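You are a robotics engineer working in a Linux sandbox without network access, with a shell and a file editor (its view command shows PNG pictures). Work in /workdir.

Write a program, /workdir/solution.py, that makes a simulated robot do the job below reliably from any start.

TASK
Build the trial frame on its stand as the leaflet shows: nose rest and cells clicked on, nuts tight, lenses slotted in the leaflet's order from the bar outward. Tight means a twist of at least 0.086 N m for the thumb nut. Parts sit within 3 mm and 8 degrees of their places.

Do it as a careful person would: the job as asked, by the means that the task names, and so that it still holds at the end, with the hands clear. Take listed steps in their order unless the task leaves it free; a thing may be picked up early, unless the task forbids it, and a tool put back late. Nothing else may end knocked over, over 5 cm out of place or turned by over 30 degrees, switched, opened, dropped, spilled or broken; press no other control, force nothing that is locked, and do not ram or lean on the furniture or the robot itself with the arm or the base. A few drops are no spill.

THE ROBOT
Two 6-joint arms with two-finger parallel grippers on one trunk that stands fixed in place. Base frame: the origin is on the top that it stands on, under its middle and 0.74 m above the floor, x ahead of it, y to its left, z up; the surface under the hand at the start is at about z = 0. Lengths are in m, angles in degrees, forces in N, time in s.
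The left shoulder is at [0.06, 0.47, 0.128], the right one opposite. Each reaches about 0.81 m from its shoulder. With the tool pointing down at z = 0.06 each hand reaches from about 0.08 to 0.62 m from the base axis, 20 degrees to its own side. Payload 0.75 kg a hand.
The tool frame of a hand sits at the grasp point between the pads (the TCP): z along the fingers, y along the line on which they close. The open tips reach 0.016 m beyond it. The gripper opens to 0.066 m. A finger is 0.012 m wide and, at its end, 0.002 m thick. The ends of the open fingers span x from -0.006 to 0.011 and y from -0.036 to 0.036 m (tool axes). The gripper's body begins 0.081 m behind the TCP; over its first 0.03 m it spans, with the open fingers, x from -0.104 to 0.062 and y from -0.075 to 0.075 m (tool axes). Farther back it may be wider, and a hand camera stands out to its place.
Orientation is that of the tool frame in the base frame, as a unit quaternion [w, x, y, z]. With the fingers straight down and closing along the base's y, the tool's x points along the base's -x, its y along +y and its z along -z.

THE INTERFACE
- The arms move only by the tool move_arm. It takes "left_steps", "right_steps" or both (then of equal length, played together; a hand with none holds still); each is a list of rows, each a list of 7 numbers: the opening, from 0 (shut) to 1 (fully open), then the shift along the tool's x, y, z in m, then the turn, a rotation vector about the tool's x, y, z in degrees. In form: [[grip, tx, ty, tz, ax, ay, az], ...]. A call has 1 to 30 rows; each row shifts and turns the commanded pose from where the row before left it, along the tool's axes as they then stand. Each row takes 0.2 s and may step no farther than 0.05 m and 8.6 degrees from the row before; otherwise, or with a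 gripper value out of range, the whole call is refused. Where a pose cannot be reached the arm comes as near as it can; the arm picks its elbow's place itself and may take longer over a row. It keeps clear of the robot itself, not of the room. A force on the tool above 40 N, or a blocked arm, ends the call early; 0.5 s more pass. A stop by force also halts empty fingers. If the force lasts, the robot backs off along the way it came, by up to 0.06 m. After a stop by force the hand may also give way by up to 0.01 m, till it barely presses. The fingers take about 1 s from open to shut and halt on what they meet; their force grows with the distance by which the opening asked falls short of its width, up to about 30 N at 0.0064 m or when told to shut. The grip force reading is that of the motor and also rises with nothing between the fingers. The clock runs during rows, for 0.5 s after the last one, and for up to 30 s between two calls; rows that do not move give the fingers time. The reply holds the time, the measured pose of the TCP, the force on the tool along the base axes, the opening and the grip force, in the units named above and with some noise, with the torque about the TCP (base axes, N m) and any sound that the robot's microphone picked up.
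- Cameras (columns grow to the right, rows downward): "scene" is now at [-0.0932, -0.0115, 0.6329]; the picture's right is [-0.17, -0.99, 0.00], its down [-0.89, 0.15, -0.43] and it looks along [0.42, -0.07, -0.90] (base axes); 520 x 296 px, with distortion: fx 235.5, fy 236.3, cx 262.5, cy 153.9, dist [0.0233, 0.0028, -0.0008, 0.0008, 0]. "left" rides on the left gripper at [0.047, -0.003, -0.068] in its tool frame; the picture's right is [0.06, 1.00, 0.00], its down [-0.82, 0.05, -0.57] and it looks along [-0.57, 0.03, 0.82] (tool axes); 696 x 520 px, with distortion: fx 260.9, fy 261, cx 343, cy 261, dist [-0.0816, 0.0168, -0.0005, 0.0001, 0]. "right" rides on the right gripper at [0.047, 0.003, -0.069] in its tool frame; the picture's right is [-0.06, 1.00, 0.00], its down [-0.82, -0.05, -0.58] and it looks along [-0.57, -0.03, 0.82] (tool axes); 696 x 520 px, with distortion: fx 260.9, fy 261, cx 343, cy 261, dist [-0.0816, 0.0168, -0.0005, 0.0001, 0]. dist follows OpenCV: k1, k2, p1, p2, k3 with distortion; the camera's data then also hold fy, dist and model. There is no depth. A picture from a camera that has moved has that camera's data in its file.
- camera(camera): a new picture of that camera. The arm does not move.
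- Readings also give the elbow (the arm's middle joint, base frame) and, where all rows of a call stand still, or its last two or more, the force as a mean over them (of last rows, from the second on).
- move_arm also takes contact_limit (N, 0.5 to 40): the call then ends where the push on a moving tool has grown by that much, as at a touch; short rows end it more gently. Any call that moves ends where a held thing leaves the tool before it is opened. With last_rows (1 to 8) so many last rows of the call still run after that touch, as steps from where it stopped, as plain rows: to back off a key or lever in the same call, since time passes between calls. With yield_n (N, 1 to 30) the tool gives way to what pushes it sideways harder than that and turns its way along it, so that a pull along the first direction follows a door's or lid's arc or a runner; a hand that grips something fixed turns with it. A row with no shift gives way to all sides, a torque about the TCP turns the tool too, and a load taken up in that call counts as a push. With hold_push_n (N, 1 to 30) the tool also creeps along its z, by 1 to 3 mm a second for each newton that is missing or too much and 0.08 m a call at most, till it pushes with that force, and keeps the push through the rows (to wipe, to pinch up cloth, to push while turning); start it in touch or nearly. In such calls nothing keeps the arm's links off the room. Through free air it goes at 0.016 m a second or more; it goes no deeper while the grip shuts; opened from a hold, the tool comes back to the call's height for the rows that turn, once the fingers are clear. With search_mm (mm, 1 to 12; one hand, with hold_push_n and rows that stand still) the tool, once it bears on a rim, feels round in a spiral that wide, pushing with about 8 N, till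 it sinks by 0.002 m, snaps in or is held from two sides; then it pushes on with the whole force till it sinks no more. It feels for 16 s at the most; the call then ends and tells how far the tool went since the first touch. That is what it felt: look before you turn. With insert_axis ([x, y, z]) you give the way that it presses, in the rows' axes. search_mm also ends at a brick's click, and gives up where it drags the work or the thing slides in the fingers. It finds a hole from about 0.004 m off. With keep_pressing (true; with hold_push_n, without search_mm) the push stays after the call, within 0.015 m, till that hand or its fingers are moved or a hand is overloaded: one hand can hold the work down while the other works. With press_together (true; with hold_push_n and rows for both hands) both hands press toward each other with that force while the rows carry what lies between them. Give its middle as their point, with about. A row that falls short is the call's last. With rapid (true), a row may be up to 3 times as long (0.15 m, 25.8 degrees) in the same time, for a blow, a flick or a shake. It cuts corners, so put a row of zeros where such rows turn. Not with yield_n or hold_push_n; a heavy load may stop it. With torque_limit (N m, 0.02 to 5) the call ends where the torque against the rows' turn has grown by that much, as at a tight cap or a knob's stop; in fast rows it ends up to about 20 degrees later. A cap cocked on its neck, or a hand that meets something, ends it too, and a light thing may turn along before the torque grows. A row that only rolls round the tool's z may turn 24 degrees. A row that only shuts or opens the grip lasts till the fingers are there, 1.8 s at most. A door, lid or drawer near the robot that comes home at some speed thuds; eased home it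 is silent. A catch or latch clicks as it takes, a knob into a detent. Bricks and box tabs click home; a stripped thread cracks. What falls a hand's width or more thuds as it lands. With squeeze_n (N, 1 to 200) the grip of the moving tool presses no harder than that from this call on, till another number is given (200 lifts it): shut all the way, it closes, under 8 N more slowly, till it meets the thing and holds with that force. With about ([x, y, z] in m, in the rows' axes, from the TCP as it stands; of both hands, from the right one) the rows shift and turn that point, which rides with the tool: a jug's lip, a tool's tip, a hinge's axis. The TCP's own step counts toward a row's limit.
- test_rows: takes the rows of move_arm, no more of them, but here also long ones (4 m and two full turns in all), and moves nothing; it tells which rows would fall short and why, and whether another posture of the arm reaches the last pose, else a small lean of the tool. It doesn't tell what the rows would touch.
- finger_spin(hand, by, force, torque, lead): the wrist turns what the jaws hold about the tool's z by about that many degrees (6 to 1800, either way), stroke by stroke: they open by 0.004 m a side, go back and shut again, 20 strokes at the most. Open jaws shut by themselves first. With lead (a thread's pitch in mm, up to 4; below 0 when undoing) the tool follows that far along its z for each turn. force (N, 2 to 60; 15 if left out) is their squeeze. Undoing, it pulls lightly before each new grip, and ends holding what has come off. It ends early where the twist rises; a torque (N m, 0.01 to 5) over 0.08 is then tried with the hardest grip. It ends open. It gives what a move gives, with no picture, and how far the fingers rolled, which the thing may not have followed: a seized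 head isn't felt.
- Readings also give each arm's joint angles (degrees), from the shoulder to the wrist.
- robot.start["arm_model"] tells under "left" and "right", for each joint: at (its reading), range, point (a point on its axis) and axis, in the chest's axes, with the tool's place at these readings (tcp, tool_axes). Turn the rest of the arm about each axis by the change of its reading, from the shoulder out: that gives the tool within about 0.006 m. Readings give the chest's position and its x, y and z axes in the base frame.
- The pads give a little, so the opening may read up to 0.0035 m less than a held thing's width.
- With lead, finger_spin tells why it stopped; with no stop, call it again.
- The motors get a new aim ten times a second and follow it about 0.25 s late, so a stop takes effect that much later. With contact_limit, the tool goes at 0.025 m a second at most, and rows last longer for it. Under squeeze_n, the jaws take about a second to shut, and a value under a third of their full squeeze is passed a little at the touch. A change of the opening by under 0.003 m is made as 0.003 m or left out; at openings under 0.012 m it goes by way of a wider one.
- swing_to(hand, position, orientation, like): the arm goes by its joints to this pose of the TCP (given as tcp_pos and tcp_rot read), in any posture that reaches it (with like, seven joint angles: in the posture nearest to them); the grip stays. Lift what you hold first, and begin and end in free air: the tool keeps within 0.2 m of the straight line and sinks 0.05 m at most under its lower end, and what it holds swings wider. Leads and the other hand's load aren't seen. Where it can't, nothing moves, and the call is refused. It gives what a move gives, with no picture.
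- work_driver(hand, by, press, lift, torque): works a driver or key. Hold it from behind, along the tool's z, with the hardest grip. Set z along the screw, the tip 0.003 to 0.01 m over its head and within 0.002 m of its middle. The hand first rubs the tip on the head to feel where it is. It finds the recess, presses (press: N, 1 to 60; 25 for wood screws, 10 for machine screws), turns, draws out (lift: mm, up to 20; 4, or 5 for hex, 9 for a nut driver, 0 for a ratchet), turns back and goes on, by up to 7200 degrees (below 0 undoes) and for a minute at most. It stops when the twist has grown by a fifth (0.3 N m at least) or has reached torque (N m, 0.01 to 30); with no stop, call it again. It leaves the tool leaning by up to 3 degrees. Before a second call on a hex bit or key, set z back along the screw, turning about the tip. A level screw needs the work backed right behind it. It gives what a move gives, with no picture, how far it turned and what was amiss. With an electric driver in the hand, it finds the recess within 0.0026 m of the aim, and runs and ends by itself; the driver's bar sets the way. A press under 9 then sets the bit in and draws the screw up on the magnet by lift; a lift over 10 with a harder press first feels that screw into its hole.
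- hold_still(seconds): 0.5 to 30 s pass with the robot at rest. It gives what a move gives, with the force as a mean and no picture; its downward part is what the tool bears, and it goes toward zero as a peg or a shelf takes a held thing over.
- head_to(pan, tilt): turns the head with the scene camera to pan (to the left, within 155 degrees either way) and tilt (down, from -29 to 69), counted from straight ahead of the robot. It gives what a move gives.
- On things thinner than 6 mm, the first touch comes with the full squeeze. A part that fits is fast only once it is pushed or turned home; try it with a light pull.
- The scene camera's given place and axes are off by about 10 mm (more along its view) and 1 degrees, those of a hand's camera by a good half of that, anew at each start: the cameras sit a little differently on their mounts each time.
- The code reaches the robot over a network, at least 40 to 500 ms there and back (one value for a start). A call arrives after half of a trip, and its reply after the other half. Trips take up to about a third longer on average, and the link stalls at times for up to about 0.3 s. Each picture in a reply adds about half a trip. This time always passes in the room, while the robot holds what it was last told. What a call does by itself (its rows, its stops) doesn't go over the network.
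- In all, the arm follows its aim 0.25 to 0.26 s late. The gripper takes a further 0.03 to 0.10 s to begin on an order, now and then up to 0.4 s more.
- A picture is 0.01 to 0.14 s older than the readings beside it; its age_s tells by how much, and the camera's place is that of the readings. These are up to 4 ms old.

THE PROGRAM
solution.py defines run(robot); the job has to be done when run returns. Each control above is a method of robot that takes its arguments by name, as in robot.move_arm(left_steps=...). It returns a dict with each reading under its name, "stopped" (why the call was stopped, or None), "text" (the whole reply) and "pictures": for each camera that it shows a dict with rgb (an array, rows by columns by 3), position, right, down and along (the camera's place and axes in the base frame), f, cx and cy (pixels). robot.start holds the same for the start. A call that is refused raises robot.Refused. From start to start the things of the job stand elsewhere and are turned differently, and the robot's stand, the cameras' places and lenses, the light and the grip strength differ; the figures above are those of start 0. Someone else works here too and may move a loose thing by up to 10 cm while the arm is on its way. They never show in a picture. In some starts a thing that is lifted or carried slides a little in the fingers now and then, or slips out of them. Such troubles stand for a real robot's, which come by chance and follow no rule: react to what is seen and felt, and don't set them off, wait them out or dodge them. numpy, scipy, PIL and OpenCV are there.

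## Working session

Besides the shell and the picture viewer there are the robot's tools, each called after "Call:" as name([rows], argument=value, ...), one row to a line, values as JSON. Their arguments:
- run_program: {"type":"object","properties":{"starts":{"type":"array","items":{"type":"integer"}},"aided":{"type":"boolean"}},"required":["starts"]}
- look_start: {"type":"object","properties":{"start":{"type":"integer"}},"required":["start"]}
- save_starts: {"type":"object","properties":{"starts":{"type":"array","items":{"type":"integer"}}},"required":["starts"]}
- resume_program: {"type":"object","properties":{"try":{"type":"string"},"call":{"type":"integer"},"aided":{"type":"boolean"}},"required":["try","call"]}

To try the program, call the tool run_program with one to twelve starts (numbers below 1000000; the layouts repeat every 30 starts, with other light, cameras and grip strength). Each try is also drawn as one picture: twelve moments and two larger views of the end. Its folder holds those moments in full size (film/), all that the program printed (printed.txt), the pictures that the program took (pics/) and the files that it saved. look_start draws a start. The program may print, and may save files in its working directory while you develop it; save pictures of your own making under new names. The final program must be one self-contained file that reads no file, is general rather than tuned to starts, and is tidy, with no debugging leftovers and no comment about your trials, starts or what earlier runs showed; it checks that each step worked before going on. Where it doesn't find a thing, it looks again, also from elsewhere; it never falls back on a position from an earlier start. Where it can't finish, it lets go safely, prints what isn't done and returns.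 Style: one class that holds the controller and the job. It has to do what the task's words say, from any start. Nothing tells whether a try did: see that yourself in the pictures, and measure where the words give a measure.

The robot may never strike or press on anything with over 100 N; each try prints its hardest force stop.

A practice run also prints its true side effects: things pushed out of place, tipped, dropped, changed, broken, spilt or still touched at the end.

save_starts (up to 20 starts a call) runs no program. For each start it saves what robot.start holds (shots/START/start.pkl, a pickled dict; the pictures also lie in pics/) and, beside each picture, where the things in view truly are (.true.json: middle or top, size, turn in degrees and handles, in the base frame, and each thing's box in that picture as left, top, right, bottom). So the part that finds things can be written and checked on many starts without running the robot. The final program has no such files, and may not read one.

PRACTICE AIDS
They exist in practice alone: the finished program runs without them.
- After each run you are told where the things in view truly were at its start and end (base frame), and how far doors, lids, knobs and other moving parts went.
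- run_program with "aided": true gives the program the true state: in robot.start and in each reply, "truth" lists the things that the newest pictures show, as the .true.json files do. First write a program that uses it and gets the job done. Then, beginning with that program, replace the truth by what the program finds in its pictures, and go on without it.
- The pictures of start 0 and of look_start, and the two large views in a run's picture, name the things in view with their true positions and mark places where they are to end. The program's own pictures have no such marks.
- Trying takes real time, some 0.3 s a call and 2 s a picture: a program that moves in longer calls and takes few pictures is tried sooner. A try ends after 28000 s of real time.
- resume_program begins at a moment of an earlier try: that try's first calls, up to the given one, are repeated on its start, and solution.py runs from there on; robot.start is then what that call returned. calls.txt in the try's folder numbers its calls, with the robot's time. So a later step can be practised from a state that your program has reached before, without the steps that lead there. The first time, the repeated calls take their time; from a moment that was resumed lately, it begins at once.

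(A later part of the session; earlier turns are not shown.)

```bash
cd /workdir && cat src/c_vision.py src/d_arms.py
```

```text
# ---------------------------------------------------------------------------
# Pictures, and the fitting of shapes to the edges seen in them.
# ---------------------------------------------------------------------------

# Direction of each paint in the plane of log colour ratios, the leeway of that
# direction, and the least and most strength of the colour.
PAINTS = {'teal': (161, 14, 0.22, 9), 'wood': (9, 14, 0.16, 0.85), 'orange': (-7, 12, 0.6, 9),
          'brass': (16, 7, 0.72, 9), 'red': (-25, 16, 0.35, 9), 'blue': (186, 13, 0.3, 9),
          'yellow': (16, 9, 0.72, 9), 'green': (110, 38, 0.17, 9)}


def ramp(x, low, high):
    return np.clip((x - low) / (high - low), 0, 1)


def colour_ratios(image):
    r, g, b = np.moveaxis(np.log(image + 8), -1, 0)
    return r - b, g - (r + b) / 2


def grey_level(rgb):
    """The colour that the grey bench top has in a picture."""
    pixels = cv2.resize(np.float32(rgb), None, fx=0.25, fy=0.25, interpolation=cv2.INTER_AREA).reshape(-1, 3)
    warm, green = colour_ratios(pixels)
    lit, middle = pixels.mean(1) > 60, (0.0, 0.04)
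    for reach in (0.25, 0.15, 0.08):
        near = lit & (np.hypot(warm - middle[0], green - middle[1]) < reach)
        if near.sum() < 50:
            return np.full(3, 140.0)
        middle = np.median(warm[near]), np.median(green[near])
    return np.median(pixels[near], 0)


def make_view(picture, white):
    """A picture of a hand camera, with the maps that the fitting needs."""
    raw = cv2.GaussianBlur(np.float32(picture['rgb']), (0, 0), 0.6)
    image = raw * np.float32(130 / white)
    grey = image.mean(2, keepdims=True)
    vivid = grey + 1.6 * (image - grey)
    warm, green = colour_ratios(image)
    return SimpleNamespace(
        focal=np.array([picture['f'], picture.get('fy', picture['f'])]),
        centre=np.array([picture['cx'], picture['cy']]), dist=np.array(picture.get('dist', np.zeros(5)), float),
        size=np.array(image.shape[1::-1]), grey=grey[..., 0], paints={}, pose=np.eye(4),
        slope_x=cv2.Scharr(vivid, -1, 1, 0, scale=1 / 32), slope_y=cv2.Scharr(vivid, -1, 0, 1, scale=1 / 32),
        hue=np.degrees(np.arctan2(green, warm)), strength=np.hypot(warm, green),
        glare=ramp(raw[..., 0], 238, 250) * ramp(raw[..., 1], 205, 230), clear=np.ones(raw.shape[:2], np.float32))


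def paint(view, name):
    """For each pixel, how well it agrees with a material (0 to 1)."""
    if name not in view.paints:
        if name in PAINTS:
            hue, leeway, least, most = PAINTS[name]
            out = (ramp(np.abs(wrap(view.hue - hue)), 1.5 * leeway, 0.7 * leeway)
                   * ramp(view.strength, 0.6 * least, 1.2 * least) * ramp(view.strength, 1.2 * most, 0.9 * most))
        elif name in ('dark', 'black'):
            out = ramp(view.grey, 105, 65) * ramp(view.strength, 0.6, 0.35)
        elif name in ('pale', 'white'):
            out = ramp(view.grey, 50, 90) * ramp(view.strength, 0.42, 0.25)
        else:
            out = ramp(view.strength, 0.7, 0.3)
        view.paints[name] = np.float32(np.maximum(out, 0.8 * view.glare) if name in ('brass', 'steel') else out)
    return view.paints[name]


def project(view, points):
    """Pixels of points that are given in the camera's frame."""
    z = np.maximum(points[..., 2], 5.0)
    x, y = np.clip(points[..., 0] / z, -3, 3), np.clip(points[..., 1] / z, -3, 3)
    k1, k2, p1, p2, k3 = view.dist
    r2 = x * x + y * y
    gain = 1 + r2 * (k1 + r2 * (k2 + r2 * k3))
    return np.stack([x * gain + 2 * p1 * x * y + p2 * (r2 + 2 * x * x),
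                     y * gain + 2 * p2 * x * y + p1 * (r2 + 2 * y * y)], -1) * view.focal + view.centre


def pixels_of(view, points):
    """Pixels of points that are given in the room's frame."""
    return project(view, carry(inv(view.pose), points))


def sample(image, pixels):
    """Values of a map at pixels; they are zero beyond its border."""
    if pixels.size == 0:
        return np.zeros(pixels.shape[:-1] + image.shape[2:], np.float32)
    flat = np.ascontiguousarray(pixels, np.float32).reshape(-1, pixels.shape[-2], 2)
    return cv2.remap(image, flat, None, cv2.INTER_LINEAR).reshape(pixels.shape[:-1] + image.shape[2:])


def mask_out(view, solids):
    """Mark as not clear the picture's border and what convex solids (in the camera's frame) cover."""
    mask = np.ones(view.grey.shape, np.uint8)
    mask[1:-1, 1:-1] = 0
    for corners in solids:
        points = np.vstack([t * corners[:, None] + (1 - t) * corners for t in (0.25, 0.5)]).reshape(-1, 3)
        points = points[points[:, 2] > 5]
        if len(points) > 2:
            cv2.fillConvexPoly(mask, cv2.convexHull(project(view, points).round().astype(np.int32)), 1)
    view.clear = np.float32(1 - cv2.dilate(mask, np.ones((5, 5))))


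def outline(view, shape, place, others=(), step=3.0):
    """The edge points of a shape that a view should show; all places are in the camera's frame."""
    eye = inv(place)[:3, 3]
    sight = eye - shape.point
    front1, front2 = np.sum(shape.n1 * sight, 1) > 0, np.sum(shape.n2 * sight, 1) > 0
    rim = front1 ^ front2
    k = np.flatnonzero(rim | (front1 & front2 & ~shape.smooth))
    seen = carry(place, shape.point[k])
    pixel = project(view, seen)
    along = (project(view, seen + 0.1 * shape.tangent[k] @ place[:3, :3].T) - pixel) * 10
    keep = ((shape.rank[k] < np.linalg.norm(along, axis=1) * shape.length[k] / step)
            & (sample(view.clear, pixel) > 0.5) & (seen[:, 2] > 15))
    for other, where in [(shape, place), *others]:
        back = inv(where)
        keep[keep] = ~hidden_by(other, back[:3, 3], carry(back, seen[keep]))
    k, seen, pixel = k[keep], seen[keep], pixel[keep]
    normal = unit(along[keep])[:, ::-1] * (1, -1)
    inward = project(view, seen + 0.1 * shape.inward[k] @ place[:3, :3].T) - pixel
    normal *= np.where(np.sum(normal * inward, 1) > 0, -1, 1)[:, None]
    # How the points move across their edges when the shape moves along and about its own axes.
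    slope = np.stack([np.sum((project(view, seen + 0.05 * axis) - pixel) * normal, 1) * 20
                      for axis in place[:3, :3].T], 1)
    return SimpleNamespace(pixel=pixel, normal=normal, rim=rim[k], material=shape.material[k], point=shape.point[k],
                           jacobian=np.c_[slope, np.cross(shape.point[k], slope) * RAD])


def find_edges(view, line, reach, count=5):
    """Look across each point of an outline for the strongest steps; gives their offsets and weights."""
    step = 0.5 if reach < 12 else 1.0
    s = np.arange(-reach - step, reach + 1.5 * step, step)
    n = np.float32(line.normal[:, None])
    at = line.pixel[:, None] + s[None, :, None] * n
    gx, gy = sample(view.slope_x, at), sample(view.slope_y, at)
    across = np.sum((gx * n[..., :1] + gy * n[..., 1:]) ** 2, 2)
    askew = np.sum(gx ** 2 + gy ** 2, 2) - across
    size = np.sqrt(across)
    left, mid, right, at = size[:, :-2], size[:, 1:-1], size[:, 2:], at[:, 1:-1]
    contrast = np.sqrt(np.maximum(across - 2 * askew, 0))[:, 1:-1] / (sample(view.grey, at) + 50)
    weight = contrast ** 2 / (contrast ** 2 + 0.045 ** 2) * ((mid >= left) & (mid > right))
    weight *= sample(view.clear, at) > 0.5
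    for m in np.unique(line.material):
        rows = line.material == m
        inner = sample(paint(view, MATERIALS[m]), at[rows] - 1.6 * n[rows])
        outer = sample(paint(view, MATERIALS[m]), at[rows] + 1.6 * n[rows])
        weight[rows] *= 0.08 + 0.92 * np.where(line.rim[rows, None], inner, np.sqrt(inner * outer))
    offset = s[1:-1] + step * np.clip((left - right) / (2 * (left + right - 2 * mid) - 1e-6), -0.5, 0.5)
    best = np.argsort(-weight, 1)[:, :count]
    return np.take_along_axis(offset, best, 1), np.take_along_axis(weight, best, 1)


def borne_out(offset, weight, shift, blur):
    """For each edge point, how well an edge in the picture bears it out (0 to 1)."""
    return (weight * np.exp(-0.5 * ((offset - shift[..., None]) / blur) ** 2)).max(-1)


def settle(offset, weight, jacobian, x, mean, stiffness, blurs):
    """Move x till the edge points lie on the edges found; gives x and the edges' information."""
    for blur in blurs:
        miss = offset - (jacobian @ x)[:, None]
        share = weight * np.exp(-0.5 * (miss / blur) ** 2)
        share /= (share.sum(1, keepdims=True) + 0.15) * max(1.2, blur) ** 2
        information = jacobian.T @ (jacobian * share.sum(1)[:, None])
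        force = jacobian.T @ np.sum(share * miss, 1) - stiffness @ (x - mean)
        x = x + np.linalg.solve(information + stiffness, force)
    return x, information


def align(sights, shape, prior, cov, leeway=12):
    """Fit a shape to the edges in one or more views, near a pose in the room with a covariance.

    Each sight is a view with the other shapes that may hide it there. The leeway bounds the search,
    in pixels. Gives the pose, the edges' information and pull there, and the share of them that was seen.
    """
    stiffness, place, reach = np.linalg.inv(cov), prior, None
    for turn in range(7):
        lines = [outline(view, shape, inv(view.pose) @ place, others) for view, others in sights]
        jacobian = np.vstack([line.jacobian for line in lines])
        if len(jacobian) < 12:
            return SimpleNamespace(place=prior, support=0.0, count=0, reach=0)
        if reach is None:
            doubt = np.linalg.inv(stiffness + jacobian.T @ jacobian * 2 / (len(jacobian) * leeway ** 2))
            widest = reach = np.clip(3 * np.sqrt(np.sum(jacobian @ doubt * jacobian, 1).mean()), 4, 45)
        found = [find_edges(view, line, reach) for (view, _), line in zip(sights, lines) if len(line.pixel)]
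        offset, weight = (np.vstack(column) for column in zip(*found))
        mean, blurs = twist(inv(place) @ prior), np.geomspace(max(1.3, reach / 6), max(0.9, reach / 16), 6)
        starts = np.zeros((1, 6))
        if turn == 0 and reach > 5:
            starts = np.random.default_rng(0).normal(size=(int(40 * reach), 6)) @ np.linalg.cholesky(doubt).T
            starts[0] = 0
            few = slice(None, None, 1 + len(jacobian) // 120)
            scores = borne_out(offset[few], weight[few], starts @ jacobian[few].T, blurs[0]).sum(1)
            starts = starts[np.argsort(-scores)[:6]]
        fits = [settle(offset, weight, jacobian, x, mean, stiffness, blurs) for x in starts]
        scores = [borne_out(offset, weight, jacobian @ x, blurs[-1]).sum()
                  - 0.5 * (x - mean) @ stiffness @ (x - mean) for x, _ in fits]
        x, information = fits[int(np.argmax(scores))]
        place = stepped(place, x)
        if reach <= 4 and np.abs(jacobian @ x).mean() < 0.5:
            break
        reach = max(4, reach / 3)
    seen = borne_out(offset, weight, jacobian @ x, 1.0)
    rim = np.concatenate([line.rim for line in lines])
    return SimpleNamespace(place=place, information=information, pull=stiffness @ (x - mean), lines=lines,
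                           count=len(seen), seen=seen, reach=widest, prior=prior,
                           support=np.average(seen, weights=np.where(rim, 1, 0.4)))


def level_grid(xs, ys, z):
    return np.stack(np.broadcast_arrays(xs[None, :], ys[:, None], z), -1)


def peaks(score, count, apart):
    """Rows and columns of the highest spots of a map that lie some way apart."""
    top = score >= cv2.dilate(score, np.ones((2 * apart + 1,) * 2, np.uint8))
    rows, columns = np.nonzero(top & (score > 0))
    best = np.argsort(-score[rows, columns])[:count]
    return list(zip(rows[best], columns[best]))


def plate_spots(view, material, half, count):
    """Poses at which a flat rectangle of a material may lie on the bench."""
    cell = 4.0
    xs, ys = np.arange(-20, 620, cell), np.arange(-520, 520, cell)
    pixels = pixels_of(view, level_grid(xs, ys, 8))
    clear = sample(view.clear, pixels)
    evidence = sample(paint(view, material), pixels) * clear
    near = np.arange(-42, 43) * cell
    yaws = np.arange(0, 90 if half[0] == half[1] else 180, 5)
    scores = []
    for yaw in yaws:
        out = (np.abs(level_grid(near, near, 0) @ rot((0, 0, yaw)))[..., :2] - half).max(-1)
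        inside, around = np.float32(out < 0), np.float32((out > 2) & (out < 18))
        scores.append(cv2.filter2D(evidence - 0.35 * clear, -1, inside, borderType=cv2.BORDER_CONSTANT)
                      - 1.5 * cv2.filter2D(evidence, -1, around, borderType=cv2.BORDER_CONSTANT))
    score = np.max(scores, 0) * np.float32(cell ** 2 / (4 * half[0] * half[1])) - np.float32(0.12)
    return [pose((xs[c], ys[r], 0), (0, 0, yaws[np.argmax([s[r, c] for s in scores])]))
            for r, c in peaks(score, count, 25)]


def upright_support(fit):
    """The share of a plate's posts and holders that a fit bears out."""
    upright = np.concatenate([line.point[:, 2] > 12 for line in fit.lines])
    return fit.seen[upright].sum() / (upright.sum() + 20)


def edge_maps(view, known):
    """How strong the edges of a view are in eight directions, apart from those along known outlines."""
    mask = np.zeros(view.grey.shape, np.uint8)
    for line in known:
        mask[tuple(line.pixel.round().astype(int).T[::-1])] = 1
    fresh = view.clear * (1 - 0.8 * cv2.dilate(mask, np.ones((3, 3))))
    xx, xy, yy = (np.sum(a * b, 2) / (view.grey + 50) ** 2 for a, b in (
        (view.slope_x, view.slope_x), (view.slope_x, view.slope_y), (view.slope_y, view.slope_y)))
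    maps = []
    for k in range(8):
        c, s = math.cos(k * math.pi / 8), math.sin(k * math.pi / 8)
        contrast = np.maximum(5 * (c * c * xx + 2 * c * s * xy + s * s * yy) - 4 * (xx + yy), 0)
        maps.append(cv2.GaussianBlur(np.float32(contrast / (contrast + 0.06 ** 2) * fresh), (0, 0), 1.0))
    return maps


def top_outline(shape, rest, count):
    """Some of the level edges that a resting shape shows from above: points, inward directions, materials."""
    point, tangent, inward = carry(rest, shape.point), *(v @ rest[:3, :3].T for v in (shape.tangent, shape.inward))
    up1, up2 = shape.n1 @ rest[2, :3] > 0.05, shape.n2 @ rest[2, :3] > 0.05
    k = np.flatnonzero((up1 ^ up2) & (np.abs(tangent[:, 2]) < 0.6))
    k = k[~hidden_by(shape, carry(inv(rest), 3000 * EZ), shape.point[k])]
    k = k[np.argsort(shape.rank[k] / shape.length[k])[:count]]
    across = unit(np.cross(tangent[k], EZ))
    return point[k], across * np.where(np.sum(across * inward[k], 1) < 0, -1, 1)[:, None], shape.material[k]


def sweep(views, edges, shape, rests, low, high, count):
    """The likeliest poses of a shape that lies on the bench or on a plate, between two corners."""
    cell, layer = 2.0, 4.0
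    pad = int(shape.radius / cell) + 3
    xs, ys = (np.arange(a - pad * cell, b + pad * cell, cell) for a, b in zip(low, high))
    middle = np.r_[(low + high) / 2, 0]

    @functools.cache
    def seen_from(level):
        pixels = [pixels_of(view, level_grid(xs, ys, level * layer)) for view in views]
        return pixels, 255 / np.maximum(sum(sample(view.clear, p) for view, p in zip(views, pixels)), 1)

    @functools.cache
    def evidence(level, channel):
        (pixels, scale), total = seen_from(level), 0
        for view, maps, p in zip(views, edges, pixels):
            if isinstance(channel, str):
                total += sample(paint(view, channel) * view.clear, p)
            else:
                dx, dy = np.diff(pixels_of(view, [middle, middle + rot((0, 0, 22.5 * channel)) @ EY]), axis=0)[0]
                total += sample(maps[round(math.atan2(dx, -dy) * 8 / math.pi) % 8], p)
        return np.uint16(total * scale)

    def mean_over(points, channels):
        total = np.zeros((len(ys) - 2 * pad, len(xs) - 2 * pad), np.uint16)
        for (x, y, level), channel in zip((points / (cell, cell, layer)).round().astype(int).tolist(), channels):
            total += evidence(level, channel)[pad + y:y - pad, pad + x:x - pad]
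        return total * np.float32(1 / 255 / len(points))

    found = []
    for rest in rests:
        point, inward, material = top_outline(shape, rest, 70)
        for yaw, level in itertools.product(np.linspace(0, 360, int(1.3 * shape.radius), False), (0, PLATE_TOP)):
            turn = turn_z(yaw, (0, 0, level))
            at, towards = carry(turn, point), inward @ turn[:3, :3].T
            channels = np.round(np.arctan2(towards[:, 1], towards[:, 0]) * 8 / math.pi).astype(int) % 8
            score = (mean_over(at, channels.tolist())
                     * mean_over((at + 1.5 * towards)[::3], [MATERIALS[m] for m in material[::3]]))
            found += [(score[r, c], pose((xs[c + pad], ys[r + pad], 0)) @ turn @ rest) for r, c in peaks(score, 3, 5)]
    best = []
    for _, place in sorted(found, key=lambda f: -f[0]):
        near = [b for b in best if np.linalg.norm(carry(b, shape.middle) - carry(place, shape.middle)) < 12]
        if len(near) < 6 and all(np.linalg.norm(gap(b, place)[3:]) > 25 for b in near):
            best.append(place)
        if len(best) == count:
            break
    return best


def merit(fit):
    """A fit's support, marked down where it rests on few edges."""
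    return fit.support * fit.count / (fit.count + 15)
# ---------------------------------------------------------------------------
# The arms: six joints each, and the errors by which they differ from their readings.
# ---------------------------------------------------------------------------

SIDE = {'left': 1, 'right': -1}
UPPER, BEND, FORE, TOOL = 305.94, 11.25, 299.87, 199.82
LOWEST = np.array([-172, -100, 16, -150, 12, -172])
HIGHEST = np.array([172, 68, 172, 150, 123, 172])
PARKED = np.array([10.0, -25, 105, 0, 88, 0])
# Spread of: joint offsets, sag of shoulder and elbow, the base's pose, link lengths, the tool's pose.
ERROR_SPREAD = np.array([1, 1.5, 1.5, 2.5, 2.5, 2.5, 0.5, 0.5, 9, 9, 5, 0.5, 0.5, 0.5, 1.5, 1.5,
                         0.7, 0.7, 0.7, 0.2, 0.2, 0.2])
EXACT = np.zeros(len(ERROR_SPREAD))


def turn_y(angle, p=(0, 0, 0)):
    c, s = math.cos(angle * RAD), math.sin(angle * RAD)
    return np.array([[c, 0, s, p[0]], [0, 1, 0, p[1]], [-s, 0, c, p[2]], [0, 0, 0, 1]])


def turn_z(angle, p=(0, 0, 0)):
    c, s = math.cos(angle * RAD), math.sin(angle * RAD)
    return np.array([[c, -s, 0, p[0]], [s, c, 0, p[1]], [0, 0, 1, p[2]], [0, 0, 0, 1]])


def leverage(q):
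    """How gravity loads the shoulder and the elbow."""
    fore = math.sin((q[1] + q[2]) * RAD)
    return np.array([math.sin((q[1] + BEND) * RAD) + 0.6 * fore, fore]) - (1.0, 0.9)


def arm_base(hand, errors):
    return pose(errors[8:11] + (60, 470 * SIDE[hand], 128), errors[11:14])


def links(hand, q, errors=EXACT):
    """Frames of the six joints and of the tool."""
    q = q + errors[:6]
    q[1:3] += errors[6:8] * leverage(q)
    side, frames = -SIDE[hand], [arm_base(hand, errors)]
    for step in (turn_z(side * q[0]), turn_y(q[1] + BEND), turn_y(q[2] - BEND, (0, 0, UPPER + errors[14])),
                 turn_z(side * q[3], (0, 0, FORE + errors[15])), turn_y(q[4]), turn_z(side * q[5]),
                 pose(errors[16:19] + (0, 0, TOOL), errors[19:22])):
        frames.append(frames[-1] @ step)
    return frames[1:]


def joints_for(hand, tool, errors=EXACT):
    """Joint readings that put the tool there; out of reach, the elbow comes out straight."""
    flange = inv(arm_base(hand, errors)) @ tool @ inv(pose(errors[16:19] + (0, 0, TOOL), errors[19:22]))
    x, y, z = flange[:3, 3]
    upper, fore = UPPER + errors[14], FORE + errors[15]
    elbow = math.acos(min(1, max(-1, (x * x + y * y + z * z - upper ** 2 - fore ** 2) / (2 * upper * fore))))
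    lift = math.atan2(math.hypot(x, y), z) - math.atan2(fore * math.sin(elbow), upper + fore * math.cos(elbow))
    heading = math.atan2(y, x)
    w = (turn_z(heading / RAD) @ turn_y((lift + elbow) / RAD)).T @ flange
    side = -SIDE[hand]
    q = np.array([side * heading, lift, elbow, side * math.atan2(w[1, 2], w[0, 2]),
                  math.acos(min(1, max(-1, w[2, 2]))), side * math.atan2(w[2, 1], -w[2, 0])]) / RAD
    q[1:3] += (-BEND, BEND)
    q[1:3] -= errors[6:8] * leverage(q)
    return q - errors[:6]


def slack(q):
    """How far the joints are from their nearest limit."""
    return min((q - LOWEST).min(), (HIGHEST - q).min())


def error_jacobian(hand, q, errors):
    """The tool's motion, in the room's frame, for each of the arm's errors."""
    frames = links(hand, q, errors)
    moves = [adjoint(f) for f in frames]
    axes = np.array([m[:, 4] if k in (1, 2, 4) else -SIDE[hand] * m[:, 5] for k, m in enumerate(moves[:6])]).T
    return np.c_[axes, axes[:, 1:3] * leverage(q), adjoint(pose(frames[0][:3, 3])),
                 moves[1][:, 2], moves[2][:, 2], moves[6]]


def tool_reading(reply, hand):
    w, x, y, z = reply[hand + '_tcp_rot']
    return pose(np.array(reply[hand + '_tcp_pos']) * 1000, Rotation.from_quat((x, y, z, w)).as_matrix())


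def joint_reading(reply, hand):
    """The joints' angles, refined by the tool's pose, which is read more finely."""
    q = np.delete(reply[hand + '_joint angles'], 2)
    tool = links(hand, q)[-1]
    weight = np.array([1, 1, 1, 1.3, 1.3, 1.3])
    slope = (adjoint(pose(-tool[:3, 3])) @ error_jacobian(hand, q, EXACT)[:, :6]) * weight[:, None]
    miss = gap(tool_reading(reply, hand), tool) * weight
    return q + np.linalg.solve(slope.T @ slope + np.eye(6), slope.T @ miss)


def camera_reading(picture):
    axes = np.array([picture['right'], picture['down'], picture['along']], float).T
    return pose(np.array(picture['position']) * 1000, Rotation.from_matrix(axes).as_matrix())


def drag(q, way):
    """By how much each joint's aim has to lead it, against gravity and against friction along its way."""
    load = leverage(q)[0]
    sag = np.array([0, -1.1 - 0.8 * load, -0.33, 0.5 * math.sin(q[3] * RAD) * math.sin(q[4] * RAD),
                    -0.3 * math.sin((q[1] + q[2] + q[4]) * RAD), 0])
    return sag + way * np.array([0.22, 0.92 + 0.3 * load, 0.48, 0.18, 0.25, 0.22])


def between(a, b, share):
    return nudge(a, gap(b, a) * share)


def pointing(direction, side):
    """Axes with z along a direction and x as nearly as may be toward a side."""
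    z = unit(direction)
    y = unit(np.cross(z, side))
    return np.c_[np.cross(y, z), y, z]


FINGERS = finger_solids()
# For keeping clear of things: a finger as plain wedges, and the rail, wrist, bracket and camera of a hand.
FINGER = make_shape({'dark': [
    np.vstack([box((-2, 8.5), (0, 1.9), (16,)), box((-21.5, 19.5), (0, 22), (-35.5,))]),
    box((-27, 27), (0, 26), (-81, -35.5))]})
PALM = make_shape({'dark': [
    box((-22, 22), (-75, 75), (-103, -81)), prism(circle(38, count=8), (-235, -101)),
    box((-104, -20), (-24, 24), (-135, -81)), box((20, 62), (-16, 16), (-110, -62))]})
FINGER_ROOT = box((-21, 19), (8, 26), (-85, -68))
FOREARM = make_shape({'dark': [box((-35, 35), (-40, 40), (-310, 30))]})
PALM_CLOUD = PALM.cloud[np.unique((PALM.cloud / 9).round(), axis=0, return_index=True)[1]]
FINGER_CLOUD = FINGER.cloud[np.unique((FINGER.cloud / 3).round(), axis=0, return_index=True)[1]]


def both_fingers(points, opening):
    points = points + (0, opening / 2, 0)
    return [points, points * (1, -1, 1)]


def hand_cloud(opening):
    return np.vstack([PALM_CLOUD, *both_fingers(FINGER_CLOUD, opening)])


def hand_hull(opening):
    return np.vstack([PALM.hull, *both_fingers(FINGER.hull, opening)])


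def hand_clearance(points, narrow, wide, reach=6.0):
    """How far points (in the tool's frame) stay from a hand whose opening goes from narrow to wide.

    The palm is given 4 mm more room than the fingers.
    """
    if len(points) == 0:
        return reach
    folded, y = points.copy(), np.abs(points[:, 1])
    folded[:, 1] = np.minimum(y - narrow / 2, np.maximum(y - wide / 2, 1.0))
    return -max(depth_in(FINGER, folded, reach).max(), depth_in(PALM, points, reach + 4).max() + 4)


# Balls (x, y, z, radius) that cover a hand, for keeping it from the other arm and the room.
HAND_BALLS = np.array([(2, 18, -5, 26), (2, -18, -5, 26), (0, 32, -50, 36), (0, -32, -50, 36), (0, 48, -92, 36),
                       (0, -48, -92, 36), (-72, 0, -108, 46), (42, 0, -86, 34), (0, 0, -125, 48), (0, 0, -190, 48)])
MAST_BALLS = np.linspace((0, 0, 30, 50), (-60, 0, 630, 50), 12)
# The middle of what a hand's camera sees beside the fingers, as a direction in the tool's frame.
SIGHT = np.array([-0.156, 0, 0.988])
DOWN = np.diag([-1.0, 1.0, -1.0])


def arm_balls(hand, q, errors):
    frames = links(hand, q, errors)
    shoulder, elbow, wrist = (frames[k][:3, 3] for k in (1, 2, 3))
    limbs = np.vstack([np.linspace(shoulder, elbow, 5), np.linspace(elbow, wrist, 7)[1:-1]])
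    return np.vstack([np.c_[limbs, np.full(len(limbs), 50)],
                      np.c_[carry(frames[6], HAND_BALLS[:, :3]), HAND_BALLS[:, 3]]])


def ball_gap(a, b):
    return (np.linalg.norm(a[:, None, :3] - b[:, :3], axis=2) - a[:, 3:] - b[:, 3]).min()
```

```bash
cd /workdir && cat src/e_things.py src/f_control.py
```

```text
# ---------------------------------------------------------------------------
# The job, as the leaflet shows it.
# ---------------------------------------------------------------------------

SHAPES = {'stand': make_shape(stand_solids()), 'parts board': make_shape(parts_board_solids()),
          'lens board': make_shape(lens_board_solids()), 'bar': make_shape(bar_solids()),
          'nose rest': make_shape(nose_rest_solids()), 'cell': make_shape(cell_solids()),
          'side arm': make_shape(side_arm_solids()), 'nut': make_shape(nut_solids())}
# Material and half size of the three flat things that the parts stand on.
PLATES = {'stand': ('teal', (91.7, 79.7)), 'parts board': ('wood', (99.8, 99.8)),
          'lens board': ('wood', (99.8, 99.8))}
# Lenses from the bar outward, for the cells on the left and on the right as seen from the front.
LENS_ORDER = {-1: ('red', 'yellow', 'green'), 1: ('black', 'blue', 'white')}
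SHAPES.update({colour + ' lens': make_shape(lens_solids(colour)) for side in LENS_ORDER.values() for colour in side})
# Where the parts are kept: the board and the poses on it.
HOMES = {'bar': ('lens board', [pose((0, 62, 32))]), 'nose rest': ('parts board', [pose((66, -72, 54.3))]),
         'cell': ('parts board', [pose((55, 12, 70)), pose((55, 78, 70))]),
         'side arm': ('parts board', [pose((-42, -65, 43)), pose((-80, -65, 43))]),
         'nut': ('parts board', [pose((2, -75, PLATE_TOP)), pose((2, -35, PLATE_TOP))])}
HOMES['lens'] = 'lens board', [pose((x, y, 27.3)) for x in (-62, 0, 62) for y in (-8, -68)]
# The directions of each kind of part that can point up when it lies loose.
RESTS = {'bar': [EZ, EY], 'nut': [EZ, -EZ, EY], 'lens': [EY],
         'nose rest': [(0, -0.94, -0.35), (0, 0.9, 0.44), (-0.99, 0, -0.11), (0.99, 0, -0.11)],
         'cell': [EY, (0, 0.85, -0.53), (0, -0.96, 0.28), EZ, (0.91, 0.05, -0.4), (-0.91, 0.05, -0.4)],
         'side arm': [(0, 0.21, 0.98), EX, -EX, -EZ]}
# Those of them in which it is safe to lay the part down for a new grip.
STEADY = {'bar': RESTS['bar'], 'nut': RESTS['nut'], 'lens': [], 'nose rest': RESTS['nose rest'],
          'cell': RESTS['cell'][:3], 'side arm': RESTS['side arm'][:3]}
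# Where each kind of part may be pinched: the middle between the fingers, the closing axis, the width and a cost.
PINCHES = {
    'bar': [((x, 0, -4), EY, 9.8, abs(x) / 2) for x in (0, -30, 30)]
           + [((x, 0, -5.9), EZ, 11.8, 15) for x in (-32, 32)],
    'nose rest': [((x, 0, -1.5), EY, 16.7, abs(x)) for x in (0, -2.5, 2.5)]
                 + [((0, y, 1), EX, 11.8, 5 + abs(y)) for y in (0, -3, 3)] + [((0, 0, 9.5), EX, 10.3, 15)],
    'cell': [((0, 0, -1.5), EY, 16.7, 0), ((0, -16, -39), EX, 45.8, 0), ((0, 0, -1), EX, 15.6, 10),
             ((0, -20, -56), EX, 16.4, 25)],
    'side arm': [((0, y, 5.5), EX, 8.8, abs(y - 55) / 3) for y in (35, 55, 90)]
                + [((0, y, 4.9), EZ, 9.4, abs(y - 60) / 3) for y in (35, 60, 88)],
    'nut': [((0, 0, 8.5), EX, 15.6, 0), ((0, 0, 5), EX, 15.6, 5), ((0, 0, 6), EZ, 12, 20)],
    'lens': [((0, 0, 38), EY, 2.7, 0), ((0, 0, 26), EY, 2.7, 10), ((0, 0, -13), EY, 2.7, 20)]
            + [((0, y, 0), EX, 37.7, 10) for y in (-3, 3)]}
# The point of the tool that goes to a pinch's middle, and the middle of the shut fingers' end.
BITE, TIP = np.array([3.2, 0, 12]), np.array([3.4, 0, 16])


def seat_of(entry, keys, tops, play, behind=0, drop=0, catch=3.0, left=0):
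    """How a kind of part goes in.

    entry: the height at which it meets its seat; keys: its points that have to be in line by then;
    tops: where it can be pressed; play: how it may lie once it is in; behind: how far behind the seat
    it comes down at first; drop: the most that it may be dropped; catch: how high it may stay when
    lowered; left: how high it stays till it is fastened.
    """
    return SimpleNamespace(entry=entry, keys=np.array(keys, float), tops=np.array(tops, float), play=play,
                           behind=behind, drop=drop, catch=catch, left=left)


SEATS = {
    'bar': seat_of(8, [(-70, 0, -12), (70, 0, -12)], [(-55, 0, 0), (55, 0, 0)], (0.6, 0.4, 0.3, 1, 0.2, 0.3)),
    'nose rest': seat_of(11, [(-6, 0, -11), (6, 0, -11)], [(0, 0, 11.8)], (1, 0.4, 0.4, 1, 1, 1), 6, catch=4, left=1),
    'cell': seat_of(11, [(-8, 0, -11), (8, 0, -11)], [(0, 0, 4)], (1, 0.4, 0.4, 1, 1, 1), -7, catch=4, left=1),
    'side arm': seat_of(11, [(0, 0, 0), (0, 80, 0)], [(0, 28, 9.6)], (0.6, 0.6, 0.3, 0.4, 1, 0.6)),
    'nut': seat_of(8, [(0, 0, 0)], [(0, 0, 12)], (0.4, 0.4, 1.5, 2, 2, 0.1), catch=5, left=3),
    'lens': seat_of(15.5, [(-17, 0, -8), (17, 0, -8)], [(0, 0, 40.6)], (0.8, 0.6, 0.4, 1.5, 3, 1.5), -3, drop=10)}
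CLIPS = 'nose rest', 'cell'
FASTENED = *CLIPS, 'nut'
MOST_STEPS = 30
# The leaflet is a card that leans back from its lower edge; all else on the bench is lower than the ceiling.
LEAFLET_LEAN, LEAFLET_HALF, LEAFLET_HEIGHT = 27, 214, 300
LEAFLET_DRAWINGS = [(153, 38), (25, 42), (-128, 42)] + [(y, z) for y in (153, 52, -50, -151) for z in (124, 212)]
CEILING = 118
# Where the hands pass a part, and how far from it the taking hand starts.
MEETING, STAND_OFF = (230, 0, 180), 90
# The merit from which a part counts as seen; how far one is looked for around its pose; how it may shift on the way.
PLAIN = 0.3
LEEWAY = {'loose': (6, 6, 1.5, 4, 4, 10), 'held': (4, 1, 4, 3, 15, 3), 'placed': (2, 2, 3, 3, 3, 3)}
CARRIED = (0.4, 0.1, 0.8, 0.3, 1.5, 0.3)


def leaflet_pose(view):
    """The pose of the leaflet's lower edge, found by its dark drawings on light paper; None if not in view."""
    around = [(-15, 0), (15, 0), (0, -6), (-45, 6), (45, 6), (0, -28)]
    spots = carry(turn_y(LEAFLET_LEAN), [(0, y + dy, z + dz) for y, z in LEAFLET_DRAWINGS for dy, dz in around])
    feet = level_grid(np.arange(340, 640, 5.0), np.arange(-220, 320, 5.0), 0).reshape(-1, 1, 3)
    light, found = np.log(cv2.GaussianBlur(view.grey, (0, 0), 1.5) + 10), []
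    for yaw in range(-30, 31, 2):
        pixels = pixels_of(view, feet + spots @ rot((0, 0, yaw)).T)
        level, clear = (sample(image, pixels).reshape(len(feet), -1, 6) for image in (light, view.clear))
        contrast = np.minimum(level[..., 3:].min(2) - level[..., :3].max(2), level[..., 3:].min(2) - level.max(2) + 0.4)
        score = np.mean(ramp(contrast, 0, 0.35) * clear.min(2), 1)
        found.append((score.max(), yaw, score.argmax()))
    score, yaw, k = max(found)
    return turn_z(yaw, feet[k, 0]) if score > 0.35 else None


@functools.cache
def grasps_of(model, kind):
    """The ways to hold a kind of part: poses of the tool in its frame, at every slant about each closing axis."""
    grasps = []
    for (middle, axis, width, cost), slant, flip in itertools.product(PINCHES[kind], range(0, 360, 15), (1, -1)):
        y, z = flip * axis, rot(slant * axis) @ np.roll(axis, 1)
        tool = pose(middle, np.c_[np.cross(y, z), y, z]) @ pose(-BITE)
        if hand_clearance(carry(inv(tool), SHAPES[model].cloud), width + 1.4, width + 8) > 0.2:
            grasps.append(Node(tool=tool, width=width, cost=cost))
    return grasps


def turns_of(kind):
    """The turns that leave a kind of part as it was."""
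    return [turn_z(angle) for angle in range(0, 180 if kind == 'nut' else 1, 30)]


@functools.cache
def hands_apart(giver, taker):
    """The least room between a hand that holds a part and one that comes along its own axis to take it."""
    if giver.tool[:3, 2] @ taker.tool[:3, 2] > 0.55:
        return 0.0
    least = 8.0
    for back in (0, 10, 25, 50):
        relative = inv(giver.tool) @ taker.tool @ pose((0, 0, -back))
        least = min(least, hand_clearance(carry(relative, hand_cloud(taker.width + 12)), giver.width, giver.width + 8, 8))
        if least > 0:
            least = min(least, hand_clearance(carry(inv(relative), hand_cloud(giver.width)), taker.width, taker.width + 12, 8))
        if least <= 0:
            break
    return least


@functools.cache
def rests_for(model, kind, grasp):
    """The resting poses in which a part can be laid on the bench, or taken from it, with a grasp."""
    rests = [resting_pose(SHAPES[model], unit(up)) for up in STEADY[kind]]
    return {k: rest for k, rest in enumerate(rests) if (rest @ grasp.tool)[2, 2] < -0.6
            and abs((rest @ grasp.tool)[2, 1]) < 0.2 and carry(rest @ grasp.tool, hand_hull(grasp.width + 12))[:, 2].min() > 0.6}


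class Setback(Exception):
    """A step did not go as planned."""


class FrameBuilder:
    """Builds the trial frame with two arms and their hand cameras."""

    def __init__(self, robot):
        self.robot = robot
        self.cov = np.zeros((0, 0))
        self.things, self.leaflet, self.heard = [], pose((455, 0, 0)), ''
        self.arms = [self.add_arm(hand) for hand in SIDE]
        self.take_readings(robot.start)
        self.stand, self.parts_board, self.lens_board = self.plates = [self.add_thing(name, name) for name in PLATES]
        self.parts = self.add_parts()

    # -- What is known: one filter over the arms' errors and the poses of all things -------------

    def add_unknowns(self, spread):
        count = len(self.cov)
        self.cov = np.pad(self.cov, (0, len(spread)))
        self.cov[count:, count:] = np.diag(np.square(spread))
        return slice(count, count + len(spread))

    def add_arm(self, hand):
        picture = self.robot.start['pictures'][hand]
        tool = tool_reading(self.robot.start, hand)
        mount = inv(tool) @ camera_reading(picture)
        arm = Node(name=hand, kind='arm', state='free', parent=None, errors=EXACT.copy(), load=None, grip=1.0,
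                   at=self.add_unknowns(ERROR_SPREAD), q=joints_for(hand, tool), aim=None, sure=False,
                   way=np.zeros(6), bias=np.zeros((2, 6)), mount=mount, white=grey_level(picture['rgb']),
                   examined=False)
        arm.camera = Node(name=hand + ' camera', kind='camera', parent=arm, local=mount,
                          at=self.add_unknowns((5, 4, 7, 0.4, 0.4, 0.4)))
        return arm

    def add_thing(self, name, model, base=None, goal=None):
        thing = Node(name=name, model=model, kind='lens' if model.endswith(' lens') else model, base=base, goal=goal,
                     shape=SHAPES[model], parent=None, local=None, at=self.add_unknowns(np.zeros(6)), state='unseen',
                     examined=False, done=False, steps=0, last_seen=None, blanks=[], failed=[])
        self.things.append(thing)
        return thing

    def other(self, arm):
        return self.arms[arm is self.arms[0]]

    def place_of(self, node):
        """The pose in the room of an arm's tool, a camera or a thing."""
        if node is None:
            return np.eye(4)
        if node.kind == 'arm':
            return links(node.name, node.q, node.errors)[-1]
        return self.place_of(node.parent) @ node.local

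    def motion_of(self, node):
        """How a node moves in the room with each of the filter's unknowns."""
        out = np.zeros((6, len(self.cov)))
        while node is not None:
            out[:, node.at] = (error_jacobian(node.name, node.q, node.errors) if node.kind == 'arm'
                               else adjoint(self.place_of(node)))
            node = node.parent
        return out

    def relative_motion(self, thing, node):
        """The same for a thing as seen from a node, along the thing's own axes."""
        return adjoint(inv(self.place_of(thing))) @ (self.motion_of(thing) - self.motion_of(node))

    def put(self, thing, parent, place, state):
        """Forget where a thing was and take it to be about there."""
        thing.parent, thing.local, thing.state = parent, inv(self.place_of(parent)) @ place, state
        self.cov[thing.at] = self.cov[:, thing.at] = 0

    def attach(self, thing, parent, state):
        """From now on the thing moves with another parent."""
        change = np.eye(len(self.cov))
        change[thing.at] = self.relative_motion(thing, parent)
        thing.local = inv(self.place_of(parent)) @ self.place_of(thing)
        thing.parent, thing.state, self.cov = parent, state, change @ self.cov @ change.T

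    def doubt(self, thing, spread, place):
        """Covariance for spreads about a thing's middle: along the axes of the tool that holds it, or the room's."""
        axes = thing.local[:3, :3].T if thing.state == 'held' else place[:3, :3].T
        return scatter(pose(thing.shape.middle, axes), spread)

    def loosen(self, thing, spread):
        self.cov[thing.at, thing.at] += self.doubt(thing, spread, self.place_of(thing))

    def fuse(self, thing, camera, fit, floor, gate):
        """Update the filter with a fitted pose, unless that is too far from what the filter expects."""
        wanted = inv(self.place_of(camera)) @ fit.place

        def miss():
            return twist(inv(self.place_of(thing)) @ self.place_of(camera) @ wanted)

        jacobian = self.relative_motion(thing, camera)
        spread = self.cov @ jacobian.T
        prior = jacobian @ spread + 1e-6 * np.eye(6)
        blunt = np.linalg.inv(np.eye(6) + fit.information @ floor)
        information = blunt @ fit.information
        gain = np.linalg.inv(np.eye(6) + information @ prior)
        shift = prior @ gain @ (information @ miss() + blunt @ fit.pull)
        left_over = miss() - shift
        fit.surprise = shift @ np.linalg.solve(prior, shift) + left_over @ information @ left_over
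        if fit.surprise > gate:
            return False
        for _ in range(2):
            step = spread @ np.linalg.solve(prior, miss() - left_over)
            for arm in self.arms:
                arm.errors = arm.errors + step[arm.at]
            for node in [arm.camera for arm in self.arms] + self.things:
                if node.local is not None:
                    node.local = stepped(node.local, step[node.at])
        self.cov = self.cov - spread @ gain @ information @ spread.T
        self.cov = (self.cov + self.cov.T) / 2
        return True

    def set_joints(self, arm, q):
        """Take new joint readings; the tool's own small error fades as the posture changes."""
        kept = math.exp(-np.linalg.norm(q - arm.q) / 60)
        tool = np.arange(arm.at.stop - 6, arm.at.stop)
        arm.q, arm.errors = q, np.r_[arm.errors[:-6], arm.errors[-6:] * kept]
        self.cov[tool] *= kept
        self.cov[:, tool] *= kept
        self.cov[tool, tool] += (1 - kept ** 2 + 0.002) * ERROR_SPREAD[-6:] ** 2

    def take_readings(self, reply):
        for arm in self.arms:
            self.set_joints(arm, joint_reading(reply, arm.name))
            arm.opening = reply[arm.name + '_opening'] * 1000
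            arm.force = np.array(reply[arm.name + '_ft_force'])
        self.heard += reply.get('text', '')
        return reply

    # -- Moving ----------------------------------------------------------------------------------

    def call(self, control, **arguments):
        try:
            return self.take_readings(getattr(self.robot, control)(**arguments))
        except self.robot.Refused as refusal:
            raise Setback(f'{control} was refused: {refusal}') from refusal

    def lead(self, arm, q):
        """The aim that brings the joints to q."""
        return q + drag(q, arm.way) + arm.bias[(arm.way > 0) * 1, range(6)]

    def anchor(self, arm):
        """Set the commanded pose anew, which rows can only change but not tell."""
        aim = self.lead(arm, arm.q)
        tool = links(arm.name, aim)[-1]
        x, y, z, w = Rotation.from_matrix(tool[:3, :3]).as_quat()
        self.call('swing_to', hand=arm.name, position=(tool[:3, 3] / 1000).tolist(), orientation=[w, x, y, z],
                  like=np.insert(aim, 2, 0).tolist())
        arm.aim, arm.sure = aim, True

    def send(self, arm, aims, **options):
        """Play joint aims as rows; gives the reason if the arm was stopped."""
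        frames = [links(arm.name, arm.aim)[-1]]
        for aim in aims:
            start, end = frames[-1], links(arm.name, aim)[-1]
            step = gap(end, start)
            count = 1 + int(max(np.linalg.norm(step[:3]) / 49, np.linalg.norm(step[3:]) / 8.5))
            frames += [between(start, end, (k + 1) / count) for k in range(count)]
        for first in range(0, len(frames) - 1, 30):
            part = frames[first:first + 31]
            rows = [[arm.grip, *(twist(inv(a) @ b) / (1000, 1000, 1000, 1, 1, 1)).tolist()]
                    for a, b in zip(part, part[1:])]
            reply = self.call('move_arm', **{arm.name + '_steps': rows}, **options)
            if reply['stopped']:
                arm.aim, arm.sure = arm.q, False
                return reply['stopped']
        arm.aim = aims[-1]
        return None

    def move(self, arm, path, pace=32.0, learn=True, **options):
        """Take the joints along a path, at most pace millimetres a row, easing in and out."""
        path = np.array([arm.q, *path])
        tools = [links(arm.name, q)[-1] for q in path]
        steps = np.array([gap(b, a) for a, b in zip(tools, tools[1:])])
        cost = np.max([np.linalg.norm(steps[:, :3], axis=1), np.linalg.norm(steps[:, 3:], axis=1) * 4.2,
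                       np.abs(np.diff(path, axis=0)).max(1) * 3], 0)
        done = np.r_[0, np.cumsum(cost + 1e-6)]
        count = int(done[-1] / pace + min(2.9, 1 + done[-1] / 8))
        speed = np.minimum(1, np.minimum(np.arange(1, count + 1) / 2, np.arange(count, 0, -1) / 4))
        marks = np.cumsum(speed) / speed.sum() * done[-1]
        aims, last, stride = [], arm.q, np.zeros(6)
        for q in np.array([np.interp(marks, done, joint) for joint in path.T]).T:
            way = np.where(np.abs(q - last) > 0.02, np.sign(q - last), arm.way)
            stride = np.where(way == arm.way, stride, 0) + np.abs(q - last)
            arm.way, last = way, q
            aims.append(self.lead(arm, q))
        stopped = self.send(arm, aims, **options)
        arm.wanted, arm.trim = path[-1], np.zeros(6)
        if learn and not stopped:
            miss = (arm.aim - self.lead(arm, arm.q)) * (stride > 0.6)
            if np.abs(miss).max() > 1.2:
                arm.sure = False
            else:
                forward = (arm.way > 0) * 1
                arm.bias[forward, range(6)] += 0.3 * miss
                arm.bias[1 - forward, range(6)] += 0.15 * miss
        arm.offset = arm.bias[(arm.way > 0) * 1, range(6)]
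        return stopped

    def inch(self, arm, tool, key, along, steer=True):
        """One short stage of an approach along a direction; gives the reason if the arm was stopped.

        While it steers, it makes up for what the last stage missed at a key point of the tool.
        """
        def joints(place):
            return np.clip(joints_for(arm.name, place @ pose(-key), arm.errors), LOWEST, HIGHEST)

        here, last, goal = (place @ pose(key) for place in (
            self.place_of(arm), links(arm.name, arm.wanted, arm.errors)[-1], tool))
        shift, turn = np.split(gap(last, here), 2)
        miss = np.r_[shift - 0.7 * along * (shift @ along), along * (turn @ along)]
        if steer:
            arm.trim = arm.trim + 0.5 * miss
            arm.way = np.clip((joints(nudge(here, miss + gap(goal, last))) - arm.q) / 0.08, -1, 1)
        else:
            arm.way = np.clip((joints(goal) - arm.wanted) / 0.04, -1, 1)
        start, end = joints(nudge(last, arm.trim)), joints(nudge(goal, arm.trim))
        arm.wanted = joints(goal)
        return self.send(arm, [q + drag(q, arm.way) + arm.offset for q in ((start + 2 * end) / 3, end)])

    def relax(self, arm):
        """Take the push off a hand, so that it stays where it is when it lets go."""
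        arm.way, arm.wanted, arm.trim = arm.way / 2, arm.q, np.zeros(6)
        self.send(arm, [arm.q + drag(arm.q, arm.way) + arm.offset])

    def set_grip(self, arm, opening):
        arm.grip = min(1.0, opening / 66)
        self.send(arm, [arm.aim])

    def line_to(self, arm, tool):
        """The joint path that takes the tool straight to a pose."""
        start = self.place_of(arm)
        count = 1 + int(np.linalg.norm(gap(tool, start) * (1, 1, 1, 2, 2, 2)) / 8)
        return [np.clip(joints_for(arm.name, between(start, tool, (k + 1) / count), arm.errors), LOWEST, HIGHEST)
                for k in range(count)]

    def aside(self, arm, tool, points, along):
        """How far points that ride with the tool are beside their places, across a direction."""
        miss = carry(tool, points) - carry(self.place_of(arm), points)
        return miss - np.outer(miss @ along, along)
```

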